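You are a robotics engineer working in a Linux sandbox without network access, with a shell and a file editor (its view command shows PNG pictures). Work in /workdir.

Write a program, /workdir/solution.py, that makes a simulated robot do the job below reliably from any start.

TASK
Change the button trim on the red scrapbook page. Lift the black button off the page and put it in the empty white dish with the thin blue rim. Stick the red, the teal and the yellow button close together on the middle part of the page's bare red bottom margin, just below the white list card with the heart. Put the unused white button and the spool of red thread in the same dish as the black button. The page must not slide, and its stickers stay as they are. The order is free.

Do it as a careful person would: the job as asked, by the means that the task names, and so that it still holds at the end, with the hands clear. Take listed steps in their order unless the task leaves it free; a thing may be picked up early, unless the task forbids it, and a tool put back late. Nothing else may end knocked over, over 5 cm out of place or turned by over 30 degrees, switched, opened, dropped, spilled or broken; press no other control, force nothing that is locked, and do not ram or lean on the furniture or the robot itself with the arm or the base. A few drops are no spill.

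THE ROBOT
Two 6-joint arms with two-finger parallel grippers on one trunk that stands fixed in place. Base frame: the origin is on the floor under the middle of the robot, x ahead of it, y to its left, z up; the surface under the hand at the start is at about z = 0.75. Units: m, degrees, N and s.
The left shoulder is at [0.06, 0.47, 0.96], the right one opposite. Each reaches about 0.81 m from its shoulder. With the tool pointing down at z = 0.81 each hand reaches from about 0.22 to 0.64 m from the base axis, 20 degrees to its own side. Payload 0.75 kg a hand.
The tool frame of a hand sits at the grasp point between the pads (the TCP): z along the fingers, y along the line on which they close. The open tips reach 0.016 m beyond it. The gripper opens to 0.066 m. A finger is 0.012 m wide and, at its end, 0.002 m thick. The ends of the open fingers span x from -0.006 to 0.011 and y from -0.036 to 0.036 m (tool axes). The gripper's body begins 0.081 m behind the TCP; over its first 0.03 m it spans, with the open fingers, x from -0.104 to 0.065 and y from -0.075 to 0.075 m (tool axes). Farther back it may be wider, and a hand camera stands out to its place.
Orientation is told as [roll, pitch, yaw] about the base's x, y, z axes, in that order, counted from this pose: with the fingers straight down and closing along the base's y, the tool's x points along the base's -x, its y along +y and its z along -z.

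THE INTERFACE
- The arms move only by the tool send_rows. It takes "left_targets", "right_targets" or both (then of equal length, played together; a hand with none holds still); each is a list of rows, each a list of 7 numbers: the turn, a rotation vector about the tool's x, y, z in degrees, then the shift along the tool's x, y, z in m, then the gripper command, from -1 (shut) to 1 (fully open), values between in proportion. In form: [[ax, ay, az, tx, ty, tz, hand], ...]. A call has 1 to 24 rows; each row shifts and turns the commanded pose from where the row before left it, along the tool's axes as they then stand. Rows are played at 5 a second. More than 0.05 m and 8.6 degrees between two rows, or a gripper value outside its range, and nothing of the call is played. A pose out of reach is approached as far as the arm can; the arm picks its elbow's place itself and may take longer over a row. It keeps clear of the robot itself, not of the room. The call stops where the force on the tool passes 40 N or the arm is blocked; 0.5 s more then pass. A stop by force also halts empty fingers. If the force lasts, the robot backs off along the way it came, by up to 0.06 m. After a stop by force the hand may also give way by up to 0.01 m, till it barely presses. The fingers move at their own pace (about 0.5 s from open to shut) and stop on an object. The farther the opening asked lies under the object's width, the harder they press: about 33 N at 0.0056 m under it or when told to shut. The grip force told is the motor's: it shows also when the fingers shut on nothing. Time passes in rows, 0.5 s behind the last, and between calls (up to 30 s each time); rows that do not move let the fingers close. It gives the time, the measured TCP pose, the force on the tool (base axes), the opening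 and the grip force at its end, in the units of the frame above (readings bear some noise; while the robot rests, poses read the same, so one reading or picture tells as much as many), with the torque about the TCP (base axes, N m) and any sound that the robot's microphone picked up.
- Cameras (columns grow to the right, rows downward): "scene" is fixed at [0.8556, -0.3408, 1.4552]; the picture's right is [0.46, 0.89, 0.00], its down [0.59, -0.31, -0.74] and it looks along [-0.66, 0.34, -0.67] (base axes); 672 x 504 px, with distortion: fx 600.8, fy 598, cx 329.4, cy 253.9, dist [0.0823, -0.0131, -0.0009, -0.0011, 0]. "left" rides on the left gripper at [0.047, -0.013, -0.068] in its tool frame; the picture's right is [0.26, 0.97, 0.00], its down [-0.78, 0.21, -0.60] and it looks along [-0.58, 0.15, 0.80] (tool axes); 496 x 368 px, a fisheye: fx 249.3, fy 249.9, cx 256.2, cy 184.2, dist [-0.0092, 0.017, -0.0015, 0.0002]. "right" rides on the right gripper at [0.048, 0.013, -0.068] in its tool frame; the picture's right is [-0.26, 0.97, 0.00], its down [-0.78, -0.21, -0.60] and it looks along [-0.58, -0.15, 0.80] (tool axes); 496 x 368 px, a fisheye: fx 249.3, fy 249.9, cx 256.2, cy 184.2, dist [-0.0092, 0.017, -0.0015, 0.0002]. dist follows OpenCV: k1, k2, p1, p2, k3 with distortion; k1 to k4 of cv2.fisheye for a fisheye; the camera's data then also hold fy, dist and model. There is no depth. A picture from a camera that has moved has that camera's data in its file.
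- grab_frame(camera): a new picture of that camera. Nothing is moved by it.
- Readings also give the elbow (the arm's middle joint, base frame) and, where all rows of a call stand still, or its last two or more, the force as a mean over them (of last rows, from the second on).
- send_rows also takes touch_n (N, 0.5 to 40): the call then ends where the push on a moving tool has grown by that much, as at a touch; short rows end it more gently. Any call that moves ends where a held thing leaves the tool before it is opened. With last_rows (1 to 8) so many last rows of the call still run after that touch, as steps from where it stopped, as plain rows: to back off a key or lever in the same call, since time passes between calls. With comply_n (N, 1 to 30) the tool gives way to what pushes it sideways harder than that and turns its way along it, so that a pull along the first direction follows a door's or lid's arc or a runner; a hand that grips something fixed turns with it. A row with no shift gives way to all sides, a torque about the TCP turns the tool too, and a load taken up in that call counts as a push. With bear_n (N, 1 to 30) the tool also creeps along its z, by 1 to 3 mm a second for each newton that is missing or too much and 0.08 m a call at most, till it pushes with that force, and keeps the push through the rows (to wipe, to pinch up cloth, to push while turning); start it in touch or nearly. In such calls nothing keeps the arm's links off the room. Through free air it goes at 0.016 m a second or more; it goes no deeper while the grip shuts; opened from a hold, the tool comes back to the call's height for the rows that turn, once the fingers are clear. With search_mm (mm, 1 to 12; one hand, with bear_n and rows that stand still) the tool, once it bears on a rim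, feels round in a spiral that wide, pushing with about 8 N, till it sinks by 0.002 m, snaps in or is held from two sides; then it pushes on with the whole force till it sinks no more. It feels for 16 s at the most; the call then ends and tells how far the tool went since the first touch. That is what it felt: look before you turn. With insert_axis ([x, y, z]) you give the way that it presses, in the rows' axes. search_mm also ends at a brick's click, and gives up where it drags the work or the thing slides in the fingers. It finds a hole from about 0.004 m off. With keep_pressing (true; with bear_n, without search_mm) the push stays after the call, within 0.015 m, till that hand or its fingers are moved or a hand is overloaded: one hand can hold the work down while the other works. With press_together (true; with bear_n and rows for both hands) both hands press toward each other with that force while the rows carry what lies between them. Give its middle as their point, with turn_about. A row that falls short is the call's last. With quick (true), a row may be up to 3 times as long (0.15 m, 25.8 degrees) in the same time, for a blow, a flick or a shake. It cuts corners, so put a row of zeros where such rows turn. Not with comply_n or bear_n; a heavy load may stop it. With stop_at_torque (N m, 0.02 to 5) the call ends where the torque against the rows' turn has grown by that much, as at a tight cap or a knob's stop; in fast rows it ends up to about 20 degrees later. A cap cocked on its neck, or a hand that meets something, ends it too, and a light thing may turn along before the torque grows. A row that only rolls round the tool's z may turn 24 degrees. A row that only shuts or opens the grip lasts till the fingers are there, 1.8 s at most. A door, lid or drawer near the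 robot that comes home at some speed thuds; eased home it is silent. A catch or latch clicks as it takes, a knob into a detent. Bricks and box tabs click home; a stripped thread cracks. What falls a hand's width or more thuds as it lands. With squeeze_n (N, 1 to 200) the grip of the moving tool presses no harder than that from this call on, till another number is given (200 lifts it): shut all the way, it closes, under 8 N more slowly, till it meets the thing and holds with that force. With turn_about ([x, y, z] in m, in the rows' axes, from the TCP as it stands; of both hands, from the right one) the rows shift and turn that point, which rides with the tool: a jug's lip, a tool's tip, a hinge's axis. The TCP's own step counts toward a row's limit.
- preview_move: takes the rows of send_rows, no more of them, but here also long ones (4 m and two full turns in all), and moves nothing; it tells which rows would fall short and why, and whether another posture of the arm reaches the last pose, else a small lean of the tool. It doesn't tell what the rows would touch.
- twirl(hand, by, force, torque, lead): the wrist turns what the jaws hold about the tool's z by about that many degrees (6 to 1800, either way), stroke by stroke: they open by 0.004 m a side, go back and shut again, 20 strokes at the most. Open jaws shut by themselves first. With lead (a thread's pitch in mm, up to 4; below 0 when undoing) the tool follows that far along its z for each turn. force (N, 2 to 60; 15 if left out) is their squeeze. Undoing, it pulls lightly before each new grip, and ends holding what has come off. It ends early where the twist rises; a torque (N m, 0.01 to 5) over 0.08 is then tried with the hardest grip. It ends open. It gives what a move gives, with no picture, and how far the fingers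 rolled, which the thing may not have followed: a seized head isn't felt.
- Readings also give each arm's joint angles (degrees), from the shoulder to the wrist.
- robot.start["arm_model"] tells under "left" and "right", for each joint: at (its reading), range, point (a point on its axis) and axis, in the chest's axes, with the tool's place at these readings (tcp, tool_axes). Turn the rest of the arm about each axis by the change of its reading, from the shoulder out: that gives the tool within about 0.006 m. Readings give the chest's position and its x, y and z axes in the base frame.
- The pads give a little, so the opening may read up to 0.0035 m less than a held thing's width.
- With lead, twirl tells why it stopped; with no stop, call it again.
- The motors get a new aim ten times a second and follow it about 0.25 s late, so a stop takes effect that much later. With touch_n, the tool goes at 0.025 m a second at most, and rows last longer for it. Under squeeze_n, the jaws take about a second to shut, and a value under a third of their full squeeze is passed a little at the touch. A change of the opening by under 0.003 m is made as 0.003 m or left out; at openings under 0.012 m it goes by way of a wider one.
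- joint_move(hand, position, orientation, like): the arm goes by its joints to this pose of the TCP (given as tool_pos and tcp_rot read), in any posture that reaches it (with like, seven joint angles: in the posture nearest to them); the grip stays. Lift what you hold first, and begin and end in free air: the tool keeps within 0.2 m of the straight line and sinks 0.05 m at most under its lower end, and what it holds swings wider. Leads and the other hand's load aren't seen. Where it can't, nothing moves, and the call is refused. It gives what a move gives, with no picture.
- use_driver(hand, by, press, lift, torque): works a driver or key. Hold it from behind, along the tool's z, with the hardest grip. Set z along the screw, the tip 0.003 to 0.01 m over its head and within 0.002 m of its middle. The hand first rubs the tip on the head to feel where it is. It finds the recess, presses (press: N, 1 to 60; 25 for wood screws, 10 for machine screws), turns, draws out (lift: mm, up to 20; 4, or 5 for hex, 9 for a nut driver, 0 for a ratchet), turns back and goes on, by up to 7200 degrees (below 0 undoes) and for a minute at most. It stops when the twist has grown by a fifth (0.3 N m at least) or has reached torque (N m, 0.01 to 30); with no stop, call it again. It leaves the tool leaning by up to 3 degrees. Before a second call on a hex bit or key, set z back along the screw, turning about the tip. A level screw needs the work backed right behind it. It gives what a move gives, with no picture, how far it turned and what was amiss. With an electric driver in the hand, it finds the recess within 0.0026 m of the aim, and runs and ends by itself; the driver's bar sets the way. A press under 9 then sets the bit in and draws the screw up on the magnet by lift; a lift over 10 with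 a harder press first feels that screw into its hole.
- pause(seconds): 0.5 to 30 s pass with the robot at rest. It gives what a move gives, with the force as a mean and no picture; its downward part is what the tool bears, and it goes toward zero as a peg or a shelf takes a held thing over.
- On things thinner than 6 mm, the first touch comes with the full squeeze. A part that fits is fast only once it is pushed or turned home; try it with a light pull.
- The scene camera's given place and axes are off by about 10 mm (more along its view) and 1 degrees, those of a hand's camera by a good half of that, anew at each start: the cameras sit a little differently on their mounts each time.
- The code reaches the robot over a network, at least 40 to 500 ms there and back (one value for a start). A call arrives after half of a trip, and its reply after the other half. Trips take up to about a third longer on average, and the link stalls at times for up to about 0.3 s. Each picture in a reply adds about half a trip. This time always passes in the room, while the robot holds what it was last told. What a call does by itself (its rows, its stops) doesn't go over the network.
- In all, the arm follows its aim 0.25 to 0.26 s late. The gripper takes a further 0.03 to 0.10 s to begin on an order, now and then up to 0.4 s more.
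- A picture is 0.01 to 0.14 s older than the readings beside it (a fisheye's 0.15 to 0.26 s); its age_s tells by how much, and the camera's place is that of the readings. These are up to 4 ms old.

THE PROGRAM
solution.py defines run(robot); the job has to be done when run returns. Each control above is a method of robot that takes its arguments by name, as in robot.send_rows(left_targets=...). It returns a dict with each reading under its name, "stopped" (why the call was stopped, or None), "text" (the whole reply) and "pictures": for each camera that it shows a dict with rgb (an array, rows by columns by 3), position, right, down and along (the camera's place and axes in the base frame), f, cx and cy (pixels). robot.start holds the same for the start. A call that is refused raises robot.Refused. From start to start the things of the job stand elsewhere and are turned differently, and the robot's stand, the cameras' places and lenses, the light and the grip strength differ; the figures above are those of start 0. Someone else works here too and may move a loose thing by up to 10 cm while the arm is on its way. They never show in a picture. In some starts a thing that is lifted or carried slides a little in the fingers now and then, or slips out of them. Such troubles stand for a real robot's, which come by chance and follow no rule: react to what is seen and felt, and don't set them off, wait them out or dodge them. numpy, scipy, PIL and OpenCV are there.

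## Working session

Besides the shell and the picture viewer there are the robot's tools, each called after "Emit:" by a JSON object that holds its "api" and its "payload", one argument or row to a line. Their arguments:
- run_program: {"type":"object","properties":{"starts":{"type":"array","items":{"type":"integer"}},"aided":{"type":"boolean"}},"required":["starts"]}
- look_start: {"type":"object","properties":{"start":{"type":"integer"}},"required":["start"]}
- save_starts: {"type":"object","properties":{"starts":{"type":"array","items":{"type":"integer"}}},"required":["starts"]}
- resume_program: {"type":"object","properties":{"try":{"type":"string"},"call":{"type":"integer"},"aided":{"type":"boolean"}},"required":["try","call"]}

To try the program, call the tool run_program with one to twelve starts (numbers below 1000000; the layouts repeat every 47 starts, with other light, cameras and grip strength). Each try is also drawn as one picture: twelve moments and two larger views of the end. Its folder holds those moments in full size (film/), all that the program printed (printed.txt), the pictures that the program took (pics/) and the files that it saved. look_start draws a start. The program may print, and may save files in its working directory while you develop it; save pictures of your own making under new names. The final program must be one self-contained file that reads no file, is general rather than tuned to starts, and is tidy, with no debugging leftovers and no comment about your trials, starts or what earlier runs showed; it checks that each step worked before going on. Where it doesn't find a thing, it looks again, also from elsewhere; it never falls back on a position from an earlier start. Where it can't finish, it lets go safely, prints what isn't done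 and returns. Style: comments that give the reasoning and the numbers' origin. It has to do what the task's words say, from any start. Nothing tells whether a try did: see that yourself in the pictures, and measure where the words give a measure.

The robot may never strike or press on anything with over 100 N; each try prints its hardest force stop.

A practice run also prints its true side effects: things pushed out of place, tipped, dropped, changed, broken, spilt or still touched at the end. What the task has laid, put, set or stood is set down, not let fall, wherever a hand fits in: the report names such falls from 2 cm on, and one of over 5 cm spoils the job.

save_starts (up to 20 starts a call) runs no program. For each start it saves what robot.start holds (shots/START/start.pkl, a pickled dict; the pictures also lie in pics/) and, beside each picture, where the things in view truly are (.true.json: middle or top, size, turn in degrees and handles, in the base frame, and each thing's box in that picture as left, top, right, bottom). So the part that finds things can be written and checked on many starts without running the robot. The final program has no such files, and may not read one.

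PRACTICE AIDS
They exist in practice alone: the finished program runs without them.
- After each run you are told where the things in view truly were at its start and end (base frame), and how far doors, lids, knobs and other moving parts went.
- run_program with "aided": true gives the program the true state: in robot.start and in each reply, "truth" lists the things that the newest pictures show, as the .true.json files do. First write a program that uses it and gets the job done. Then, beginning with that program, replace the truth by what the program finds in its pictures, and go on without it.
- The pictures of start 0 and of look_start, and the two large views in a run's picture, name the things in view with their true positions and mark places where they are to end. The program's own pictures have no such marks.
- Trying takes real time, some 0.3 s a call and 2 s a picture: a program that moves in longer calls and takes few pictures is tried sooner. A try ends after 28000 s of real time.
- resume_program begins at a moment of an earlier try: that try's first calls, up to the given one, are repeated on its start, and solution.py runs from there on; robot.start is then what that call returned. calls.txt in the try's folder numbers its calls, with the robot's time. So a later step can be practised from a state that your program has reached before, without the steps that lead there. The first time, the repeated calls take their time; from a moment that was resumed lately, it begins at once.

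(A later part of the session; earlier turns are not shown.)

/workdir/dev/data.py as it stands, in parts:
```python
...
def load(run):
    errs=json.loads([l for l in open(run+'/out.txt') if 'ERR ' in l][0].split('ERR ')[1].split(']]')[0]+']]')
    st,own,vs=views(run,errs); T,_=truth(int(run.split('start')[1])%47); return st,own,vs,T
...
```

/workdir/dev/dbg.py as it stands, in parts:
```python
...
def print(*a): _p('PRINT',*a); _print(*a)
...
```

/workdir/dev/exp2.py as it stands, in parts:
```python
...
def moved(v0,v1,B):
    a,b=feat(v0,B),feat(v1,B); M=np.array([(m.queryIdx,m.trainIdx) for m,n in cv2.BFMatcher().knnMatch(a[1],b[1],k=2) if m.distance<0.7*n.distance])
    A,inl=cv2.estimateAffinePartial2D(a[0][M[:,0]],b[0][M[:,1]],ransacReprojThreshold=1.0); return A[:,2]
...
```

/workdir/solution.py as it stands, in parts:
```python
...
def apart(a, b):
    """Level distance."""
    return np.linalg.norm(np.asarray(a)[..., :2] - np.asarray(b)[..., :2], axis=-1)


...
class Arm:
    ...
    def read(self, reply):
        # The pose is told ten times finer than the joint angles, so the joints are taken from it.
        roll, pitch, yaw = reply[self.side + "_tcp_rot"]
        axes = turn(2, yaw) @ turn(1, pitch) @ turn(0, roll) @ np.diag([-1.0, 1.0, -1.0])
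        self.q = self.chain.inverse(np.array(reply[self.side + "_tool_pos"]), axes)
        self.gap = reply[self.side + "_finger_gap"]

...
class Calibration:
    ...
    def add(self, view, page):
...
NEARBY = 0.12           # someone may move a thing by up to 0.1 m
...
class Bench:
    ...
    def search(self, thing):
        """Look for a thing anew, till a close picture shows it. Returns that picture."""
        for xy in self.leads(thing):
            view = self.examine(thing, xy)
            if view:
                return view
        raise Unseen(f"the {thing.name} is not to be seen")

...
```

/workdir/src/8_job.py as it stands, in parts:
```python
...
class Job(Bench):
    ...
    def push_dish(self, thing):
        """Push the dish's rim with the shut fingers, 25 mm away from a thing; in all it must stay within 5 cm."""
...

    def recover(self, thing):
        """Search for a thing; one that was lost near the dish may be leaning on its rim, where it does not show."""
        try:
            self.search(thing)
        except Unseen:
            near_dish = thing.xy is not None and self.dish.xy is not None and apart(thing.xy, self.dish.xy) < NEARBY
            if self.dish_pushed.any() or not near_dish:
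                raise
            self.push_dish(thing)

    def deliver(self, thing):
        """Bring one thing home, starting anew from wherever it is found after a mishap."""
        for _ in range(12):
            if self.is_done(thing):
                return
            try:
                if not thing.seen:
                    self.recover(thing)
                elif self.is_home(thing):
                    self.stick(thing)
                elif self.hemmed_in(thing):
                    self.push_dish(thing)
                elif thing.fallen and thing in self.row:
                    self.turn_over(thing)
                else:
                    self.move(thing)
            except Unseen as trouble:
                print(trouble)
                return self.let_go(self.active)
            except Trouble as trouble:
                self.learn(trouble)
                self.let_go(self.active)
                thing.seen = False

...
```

View /workdir/runs/041_start141/film.png

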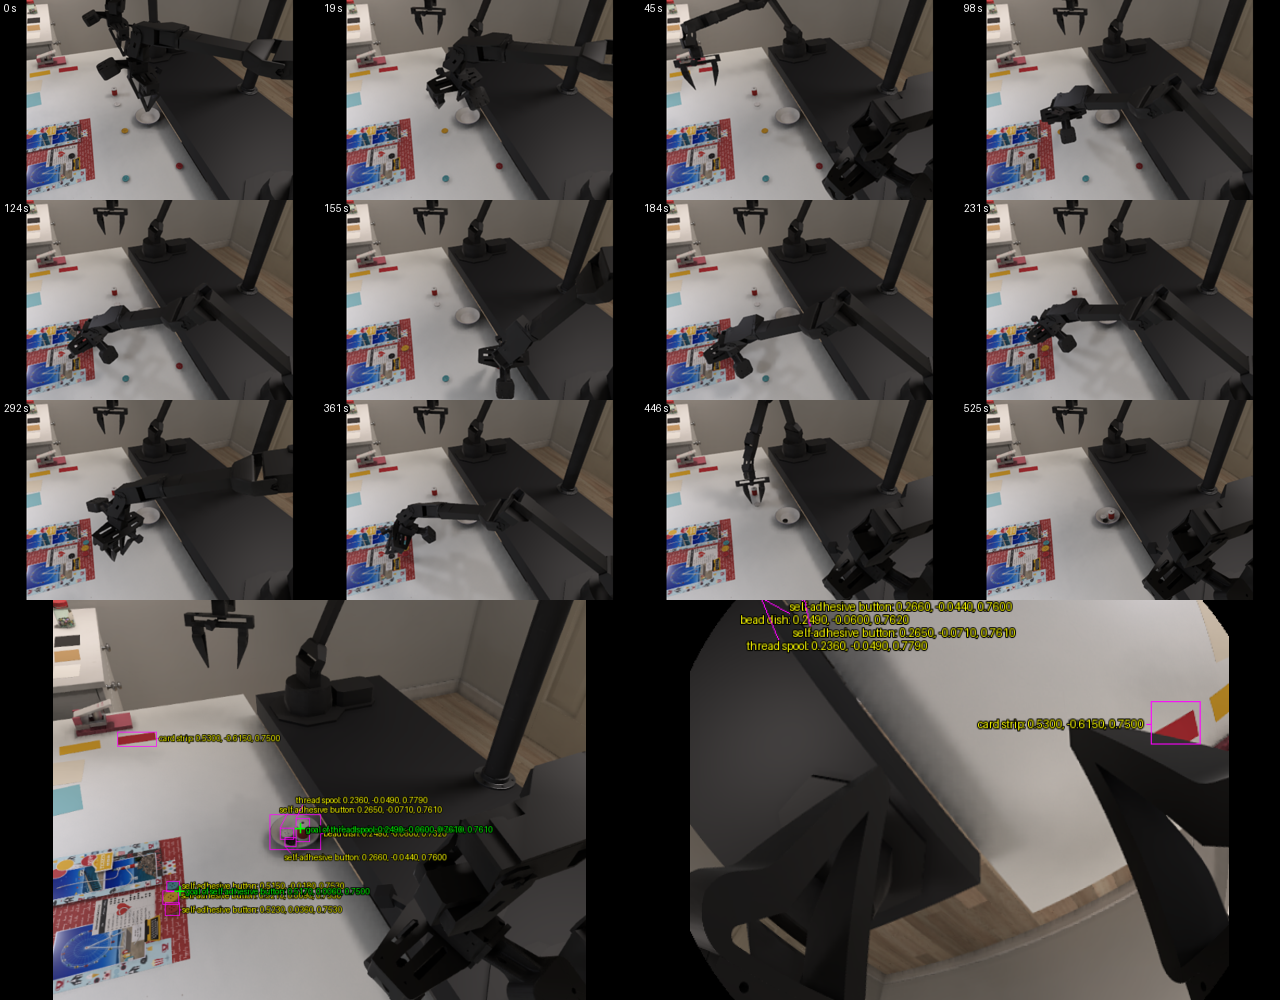

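```bash
cd /workdir; cat dev/fake.py | head -50; cat > dev/t26.py <<'E'
import pickle,sys,glob,re
import numpy as np
run=sys.argv[1]; a,b=int(sys.argv[2]),int(sys.argv[3])
st,log=pickle.load(open('runs/%s/log.pkl'%run,'rb'))
for i in range(a,b):
    name,k,rep=log[i]
    if name!='send_rows': print(i+1,name); continue
    side='left' if 'left_targets' in k else 'right'
    rows=np.array(k[side+'_targets'])
    print(i+1,len(rows),'cmd mm %.1f'%(np.linalg.norm(rows[:,3:6].sum(0))*1e3),np.round(np.array(rep[side+'_tool_pos'])*1e3,1),rep[side+'_ft_force'],rep[side+'_joint angles'])
E
python3 dev/t26.py 041_start141 160 244; for f in runs/0{31,37,41}_*/out.txt; do echo $f $(awk '/PLAN black/{p=1} /TOOK black/{p=0} p&&/ sink /{printf "%s ",$4}' $f); done
```

```text
# replay a logged run through the code that made it, up to a call
import sys,glob,pickle,warnings; warnings.simplefilter('ignore')
class Done(BaseException): pass
class Fake:
    class Refused(Exception): pass
    def __init__(s,run,upto=10**9): s.start,s.log=pickle.load(open(run+'/log.pkl','rb')); s.i=0; s.log=s.log[:upto]
    def __getattr__(s,n):
        def f(**k):
            if s.i>=len(s.log) or s.log[s.i][0]!=n: raise Done()
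            s.i+=1; return s.log[s.i-1][2]
        return f
def replay(run,upto,src):
    g={}; exec(''.join(open(f).read()+'\n' for f in sorted(glob.glob(src+'/*.py'))),g)
    R=Fake(run,upto); j=g['Job'](R)
    try: j.work()
    except Done: pass
    print('replayed',R.i); return j,g
161 18 cmd mm 128.7 [504.  108.9 862.3] [-15.8, 15.7, 1.0] [43.4, 38.5, 0.0, 72.7, -15.5, 52.6, -81.1]
162 18 cmd mm 116.8 [563.5  25.6 802.8] [-21.7, 22.5, 4.6] [46.3, 59.7, 0.0, 47.7, -23.6, 45.7, -133.1]
163 grab_frame
164 8 cmd mm 34.2 [566.1  36.6 779. ] [5.8, -7.8, 3.8] [45.3, 61.2, 0.0, 49.3, -23.8, 43.5, -132.1]
165 grab_frame
166 2 cmd mm 3.6 [569.5  36.2 778.2] [4.2, -6.6, 4.4] [45.1, 61.3, 0.0, 49.4, -24.2, 42.3, -131.8]
167 10 cmd mm 12.0 [567.2  39.1 766.9] [2.5, -2.9, 4.7] [45.0, 61.9, 0.0, 50.3, -24.4, 41.5, -131.6]
168 2 cmd mm 1.0 [566.6  39.8 764.8] [7.2, -7.5, 2.5] [45.0, 62.0, 0.0, 50.6, -24.5, 41.3, -131.4]
169 1 cmd mm 8.0 [565.9  41.5 764.3] [-15.5, 14.6, 4.8] [45.0, 62.0, 0.0, 50.5, -24.3, 41.9, -131.5]
170 grab_frame
171 3 cmd mm 15.9 [566.   41.4 765.9] [-11.0, 11.9, -2.2] [45.0, 62.0, 0.0, 50.2, -24.1, 42.4, -131.6]
172 2 cmd mm 7.2 [567.4  39.8 767.2] [16.3, -17.7, -7.1] [45.0, 61.9, 0.0, 50.2, -24.2, 41.8, -131.4]
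173 2 cmd mm 7.2 [567.   40.4 768.6] [16.3, -17.7, -8.6] [45.0, 61.8, 0.0, 50.2, -24.1, 42.1, -131.7]
174 2 cmd mm 15.9 [563.5  41.5 785.3] [20.8, -21.8, -8.4] [45.0, 59.3, 0.0, 51.5, -22.8, 43.6, -133.3]
175 8 cmd mm 29.9 [570.4  39.  781.4] [-15.7, 14.6, 5.3] [45.0, 61.0, 0.0, 49.2, -24.2, 43.3, -132.5]
176 grab_frame
177 2 cmd mm 3.2 [571.7  37.5 781.5] [-21.8, 22.4, 5.2] [45.0, 61.3, 0.0, 48.7, -24.2, 43.2, -132.6]
178 2 cmd mm 2.5 [570.   34.9 780.8] [-21.1, 22.3, 6.0] [45.3, 61.6, 0.0, 48.5, -24.2, 43.1, -132.6]
179 2 cmd mm 3.6 [570.6  34.  781.1] [1.9, -2.7, 3.7] [45.3, 61.6, 0.0, 48.5, -24.2, 42.7, -132.6]
180 2 cmd mm 2.3 [569.7  36.2 779.7] [0.2, -0.6, 2.9] [45.2, 61.6, 0.0, 48.5, -24.3, 43.6, -132.5]
181 11 cmd mm 13.7 [567.3  38.4 767.5] [-16.7, 15.8, 5.9] [45.2, 62.6, 0.0, 48.6, -24.2, 43.4, -132.2]
182 2 cmd mm 1.0 [567.4  38.4 767.4] [-5.0, 5.1, 4.7] [45.2, 62.6, 0.0, 48.6, -24.2, 43.4, -132.2]
183 2 cmd mm 1.0 [567.1  38.6 766.8] [-10.1, 10.1, 4.1] [45.2, 62.7, 0.0, 48.6, -24.2, 43.4, -132.2]
184 2 cmd mm 1.0 [567.2  38.5 766.7] [-4.6, 2.2, 4.2] [45.2, 62.7, 0.0, 48.5, -24.2, 43.3, -132.2]
185 2 cmd mm 1.0 [567.6  38.5 766.6] [0.3, 0.0, 5.6] [45.2, 62.7, 0.0, 48.6, -24.4, 43.2, -132.0]
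186 2 cmd mm 1.0 [566.5  39.7 763.5] [-16.2, 16.2, 4.5] [45.2, 63.0, 0.0, 48.6, -24.4, 43.3, -132.0]
187 1 cmd mm 8.0 [566.7  39.2 763.2] [11.2, -12.8, -0.5] [45.2, 63.0, 0.0, 48.6, -24.4, 43.1, -132.1]
188 grab_frame
189 6 cmd mm 32.8 [567.5  39.2 768.4] [-2.7, 3.4, -8.1] [45.2, 62.7, 0.0, 48.3, -24.3, 43.9, -132.2]
190 3 cmd mm 18.9 [568.5  35.7 791.6] [23.1, -25.2, -8.9] [45.2, 60.5, 0.0, 48.3, -23.0, 45.0, -134.1]
191 11 cmd mm 48.9 [565.   40.4 774.5] [-11.0, 12.4, 5.0] [45.2, 60.8, 0.0, 51.0, -24.5, 42.5, -131.8]
192 grab_frame
193 2 cmd mm 4.5 [568.1  37.6 773.7] [1.4, -2.6, 4.3] [45.0, 61.1, 0.0, 50.9, -24.4, 40.8, -132.0]
194 6 cmd mm 7.4 [565.9  39.7 766.4] [-18.4, 17.3, 6.3] [45.0, 61.6, 0.0, 51.1, -24.2, 41.0, -132.2]
195 2 cmd mm 1.0 [566.   40.  764.3] [-17.3, 17.6, 5.0] [45.0, 61.8, 0.0, 51.0, -24.2, 41.0, -132.2]
196 1 cmd mm 8.0 [566.   40.4 764.6] [-18.3, 18.0, 2.2] [45.0, 61.8, 0.0, 50.9, -24.2, 41.3, -132.3]
197 grab_frame
198 7 cmd mm 41.6 [570.7  37.1 777.1] [-2.8, 2.7, -8.1] [44.8, 61.1, 0.0, 50.2, -23.6, 41.2, -132.9]
199 2 cmd mm 13.6 [565.9  40.4 793.6] [22.8, -22.2, -9.7] [44.9, 58.3, 0.0, 52.1, -22.8, 42.8, -134.1]
200 10 cmd mm 42.0 [567.4  40.3 779.5] [-15.7, 16.1, 6.3] [45.1, 61.0, 0.0, 49.3, -24.0, 44.2, -132.8]
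201 grab_frame
202 2 cmd mm 5.7 [571.2  34.1 781.4] [1.3, -3.0, 4.3] [45.1, 61.4, 0.0, 48.9, -23.8, 42.2, -133.0]
203 2 cmd mm 4.4 [569.9  38.  778.9] [-10.7, 10.2, 4.4] [45.1, 61.4, 0.0, 49.0, -24.1, 43.2, -132.6]
204 2 cmd mm 5.2 [569.7  34.5 779.7] [-0.9, 1.0, 4.5] [45.3, 61.4, 0.0, 49.0, -24.2, 42.6, -132.5]
205 2 cmd mm 5.8 [567.5  37.3 775.9] [-21.0, 21.3, 4.6] [45.3, 61.6, 0.0, 49.0, -24.0, 43.4, -132.6]
206 2 cmd mm 2.9 [570.   36.  775.3] [3.7, -4.7, 3.8] [45.1, 61.8, 0.0, 49.0, -24.2, 42.3, -132.4]
207 8 cmd mm 9.1 [569.8  37.8 767.6] [-11.7, 11.1, 5.0] [45.1, 62.5, 0.0, 49.0, -24.4, 42.1, -132.2]
208 2 cmd mm 1.2 [569.3  38.1 765.6] [-16.0, 15.8, 5.4] [45.0, 62.7, 0.0, 49.0, -24.4, 42.1, -132.2]
209 1 cmd mm 8.1 [571.3  36.9 770.6] [-1.0, -0.1, 3.2] [44.9, 62.8, 0.0, 47.8, -23.7, 42.9, -133.2]
210 grab_frame
211 6 cmd mm 32.8 [572.1  35.9 774.4] [21.4, -22.6, -9.3] [44.9, 62.3, 0.0, 48.1, -23.7, 42.4, -133.2]
212 2 cmd mm 7.1 [573.6  35.5 781.4] [24.9, -26.5, -8.2] [44.8, 61.5, 0.0, 48.8, -23.8, 41.9, -133.1]
213 3 cmd mm 20.3 [571.2  37.5 796.4] [-1.3, 2.6, -8.8] [44.8, 60.0, 0.0, 48.1, -22.2, 45.2, -135.0]
214 12 cmd mm 56.2 [569.3  36.6 779.6] [1.8, -1.4, 4.6] [45.2, 61.5, 0.0, 48.7, -24.3, 43.4, -132.5]
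215 grab_frame
216 10 cmd mm 13.5 [565.7  39.6 766.9] [-1.0, 0.4, 4.2] [45.3, 62.2, 0.0, 49.5, -24.6, 43.0, -132.1]
217 2 cmd mm 1.0 [565.4  39.8 765.5] [-1.1, 1.8, 4.1] [45.3, 62.3, 0.0, 49.6, -24.6, 43.0, -132.1]
218 1 cmd mm 8.0 [564.5  40.1 765.2] [-9.0, 10.1, 2.6] [45.3, 62.3, 0.0, 49.6, -24.4, 43.2, -132.2]
219 grab_frame
220 6 cmd mm 35.7 [567.2  37.4 778.3] [23.8, -25.2, -8.9] [45.3, 61.1, 0.0, 49.6, -24.4, 43.1, -132.2]
221 2 cmd mm 10.4 [561.9  41.3 783.9] [22.4, -22.9, -8.9] [45.3, 59.9, 0.0, 50.5, -23.1, 45.1, -133.5]
222 7 cmd mm 27.5 [567.9  39.9 782.1] [-19.2, 19.3, 6.2] [45.1, 60.4, 0.0, 50.3, -24.5, 43.1, -132.4]
223 grab_frame
224 2 cmd mm 4.3 [570.2  36.3 780.6] [-21.2, 20.4, 5.6] [45.1, 60.8, 0.0, 50.1, -24.7, 41.6, -132.2]
225 11 cmd mm 14.6 [570.6  35.2 773. ] [4.1, -4.9, 5.2] [45.1, 61.9, 0.0, 49.5, -24.6, 41.1, -132.2]
226 6 cmd mm 6.8 [567.8  38.3 763.6] [-7.8, 6.6, 6.5] [45.1, 62.5, 0.0, 49.8, -24.4, 41.3, -132.5]
227 1 cmd mm 8.1 [567.7  38.3 763.2] [12.6, -13.0, 0.3] [45.1, 62.5, 0.0, 49.9, -24.5, 41.2, -132.4]
228 grab_frame
229 6 cmd mm 36.9 [569.3  37.  771. ] [-2.2, 3.6, -8.3] [45.1, 61.9, 0.0, 49.7, -24.5, 41.4, -132.3]
230 2 cmd mm 15.7 [568.9  37.1 792.5] [22.8, -22.9, -10.3] [45.0, 59.4, 0.0, 50.4, -23.4, 43.0, -133.7]
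231 9 cmd mm 41.1 [566.3  38.7 778.8] [-19.4, 22.0, 6.0] [45.3, 61.0, 0.0, 49.6, -24.0, 43.8, -132.3]
232 grab_frame
233 3 cmd mm 6.2 [569.9  35.4 778.5] [-21.6, 20.1, 5.7] [45.2, 61.5, 0.0, 48.9, -24.2, 42.6, -132.4]
234 2 cmd mm 3.2 [570.8  36.9 777.4] [6.4, -7.2, 1.7] [45.0, 61.6, 0.0, 49.1, -24.1, 42.2, -132.5]
235 2 cmd mm 3.8 [569.5  38.8 775.8] [-20.1, 21.2, 4.1] [45.1, 61.6, 0.0, 49.2, -24.2, 43.0, -132.5]
236 2 cmd mm 3.1 [569.8  34.9 777.2] [-4.2, 4.6, 4.0] [45.2, 61.6, 0.0, 49.2, -24.2, 42.1, -132.2]
237 3 cmd mm 6.0 [570.3  37.2 776. ] [-10.7, 10.0, 4.5] [45.0, 61.7, 0.0, 49.1, -24.1, 42.5, -132.7]
238 8 cmd mm 9.8 [568.5  39.4 767.9] [-9.5, 8.8, 5.2] [45.0, 62.4, 0.0, 49.0, -24.1, 42.7, -132.4]
239 2 cmd mm 1.4 [567.8  40.4 765.1] [-15.8, 15.6, 4.8] [45.0, 62.6, 0.0, 49.0, -24.1, 42.9, -132.4]
240 1 cmd mm 8.0 [568.   40.3 765.1] [-0.2, -0.7, 1.0] [45.0, 62.6, 0.0, 49.0, -24.1, 42.8, -132.4]
241 grab_frame
242 2 cmd mm 0.0 [568.   40.5 764.9] [-0.7, 0.9, 1.1] [45.0, 62.6, 0.0, 49.0, -24.1, 42.8, -132.4]
243 5 cmd mm 31.1 [568.6  40.2 769.3] [6.4, -6.1, -8.6] [44.9, 62.2, 0.0, 49.1, -24.0, 43.0, -132.7]
244 3 cmd mm 22.9 [567.2  39.5 796.7] [24.7, -24.1, -8.1] [45.0, 59.1, 0.0, 49.8, -22.5, 45.0, -134.8]
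runs/031_start31/out.txt -0.5
runs/031_start35/out.txt -1.4 0.1
runs/031_start36/out.txt -1.6 -0.8
runs/031_start62/out.txt
runs/031_start78/out.txt -2.1 -2.1 -1.5 -1.0 -0.1
runs/031_start83/out.txt -0.2 -1.2 -0.6
runs/037_start119/out.txt 0.1 -2.0 -0.6 -0.6
runs/037_start145/out.txt 0.3 -1.1 0.2 -0.6
runs/037_start160/out.txt -1.3 -1.7 -2.0 -1.5 -1.4 -0.2
runs/037_start171/out.txt -1.6 -0.4
runs/037_start172/out.txt 0.9 -1.4 -1.9 -1.5 0.7 0.2
runs/037_start197/out.txt -0.4
runs/037_start208/out.txt -1.2 0.1
runs/037_start62/out.txt 1.5 -0.8
runs/041_start1000/out.txt -1.3 -0.9 0.6 -1.8 -2.0 -1.2
runs/041_start118/out.txt 0.3 -1.9 -0.3
runs/041_start141/out.txt -1.3 -2.3 -1.1 5.1 -0.4 -2.3 -0.5
runs/041_start145/out.txt 0.3 -1.2 -0.1
runs/041_start171/out.txt -1.0 -1.0 -0.8
runs/041_start2024/out.txt 2.2 -1.1 -0.1
runs/041_start203/out.txt -0.8
runs/041_start777/out.txt -1.6 0.4 -1.3 -2.2 -0.5
```

```bash
cd /workdir; python3 - <<'E'
p='src/8_job.py'; s=open(p).read()
old=s[s.index('    def recover(self, thing):'):s.index('    def deliver(self, thing):')]
new='''    def recover(self, thing):
        """Search for a thing. One that was lost near the dish may lean on the rim, unseen till the dish is moved."""
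        try:
            self.search(thing)
        except Unseen:
            near_dish = thing.xy is not None and self.dish.xy is not None and apart(thing.xy, self.dish.xy) < NEARBY
            if self.dish_pushed.any() or not near_dish:
                raise
            with contextlib.suppress(Trouble):
                self.push_dish(thing)
            self.search(thing)

'''
s=s.replace(old,new); open(p,'w').write(s)
E
cat src/*.py > solution.py; python3 -c "import ast;ast.parse(open('solution.py').read())"; awk 'length>120' solution.py; grep -n -B3 "^# -----" solution.py | head -60; python3 -m pyflakes solution.py 2>&1 | head; grep -n -i -E "start [0-9]|trial|run [0-9]|debug|open\(|truth" solution.py
```

```text
40-    """A thing was not found, though the whole table was searched."""
41-
42-
43:# ---------------------------------------------------------------- geometry
--
121-        return np.r_[swing, lift, bend, np.degrees(wrist_joints)]
122-
123-
124:# ---------------------------------------------------------------- cameras
--
228-
229-    def camera_pose(self, _, errors):
230-        return self.position + errors[:3] / 1000, twist(errors[3:]) @ self.axes
231:# ---------------------------------------------------------------- the arms
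--
408-            if self.tip[2] < tip[2] + 0.004:
409-                self.play([self.command + self.lift_step(0.007)], step=0.008, rests=1)
410-        self.follow([self.joints(tip + height * UP, axes)], step=0.008, rests=0)
411:# ---------------------------------------------------------------- calibration
--
545-            owner.errors, vector = vector[:len(owner.errors)], vector[len(owner.errors):]
546-        for view in self.views:
547-            view.place()
548:# ---------------------------------------------------------------- the page
--
653-            self.middle, self.yaw = self.world(change[:2] / 1000), self.yaw + change[2]
654-        wanted = self.bare(self.local(xy), 0.004)
655-        return np.minimum(wanted, red).sum() / np.maximum(wanted, red).sum()
656:# ---------------------------------------------------------------- the loose things
--
941-        known = self.xy is not None and apart(flat.xy, self.xy) < 0.015
942-        rim = share(rim * flat.around(white, self.radius - 0.0055, 36), np.where(known, 0.3, 0.55))
943-        return rim ** 2 * np.nan_to_num(share(flat.around(white, 0.038)), nan=1)
944:# ---------------------------------------------------------------- poses and routes
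--
1038-            if cost(path) < cost(best) - 0.005 and all(40 < q[2] < 145 for q in path):
1039-                best = path
1040-    return best
1041:# ---------------------------------------------------------------- knowing the table
--
1264-            if not thing.seen:
1265-                with contextlib.suppress(Unseen):
1266-                    self.search(thing)
1267:# ---------------------------------------------------------------- the job
python3.13: No module named pyflakes
```

```bash
cd /workdir; cat > dev/build.py <<'E'
import glob,ast,re
s='\n\n\n'.join(open(f).read().strip('\n') for f in sorted(glob.glob('/workdir/src/*.py')))+'\n'
open('/workdir/solution.py','w').write(s)
t=ast.parse(s); names=set()
for n in ast.walk(t):
    if isinstance(n,(ast.FunctionDef,ast.ClassDef)): names.add(n.name)
    if isinstance(n,ast.Name) and isinstance(n.ctx,ast.Store): names.add(n.id)
    if isinstance(n,ast.Attribute) and isinstance(n.ctx,ast.Store): names.add(n.attr)
    if isinstance(n,ast.alias): names.add(n.asname or n.name)
print('used once:',[n for n in sorted(names) if len(re.findall(r'\b%s\b'%n,s))<2]); print(len(s.split('\n')),'lines; longest',max(map(len,s.split('\n'))))
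E
python3 dev/build.py; md5sum solution.py; cp solution.py final_candidate1.py
```

```text
used once: []
1659 lines; longest 120
37b0cc5bcf5c447ea893a575daff812c  solution.py
```

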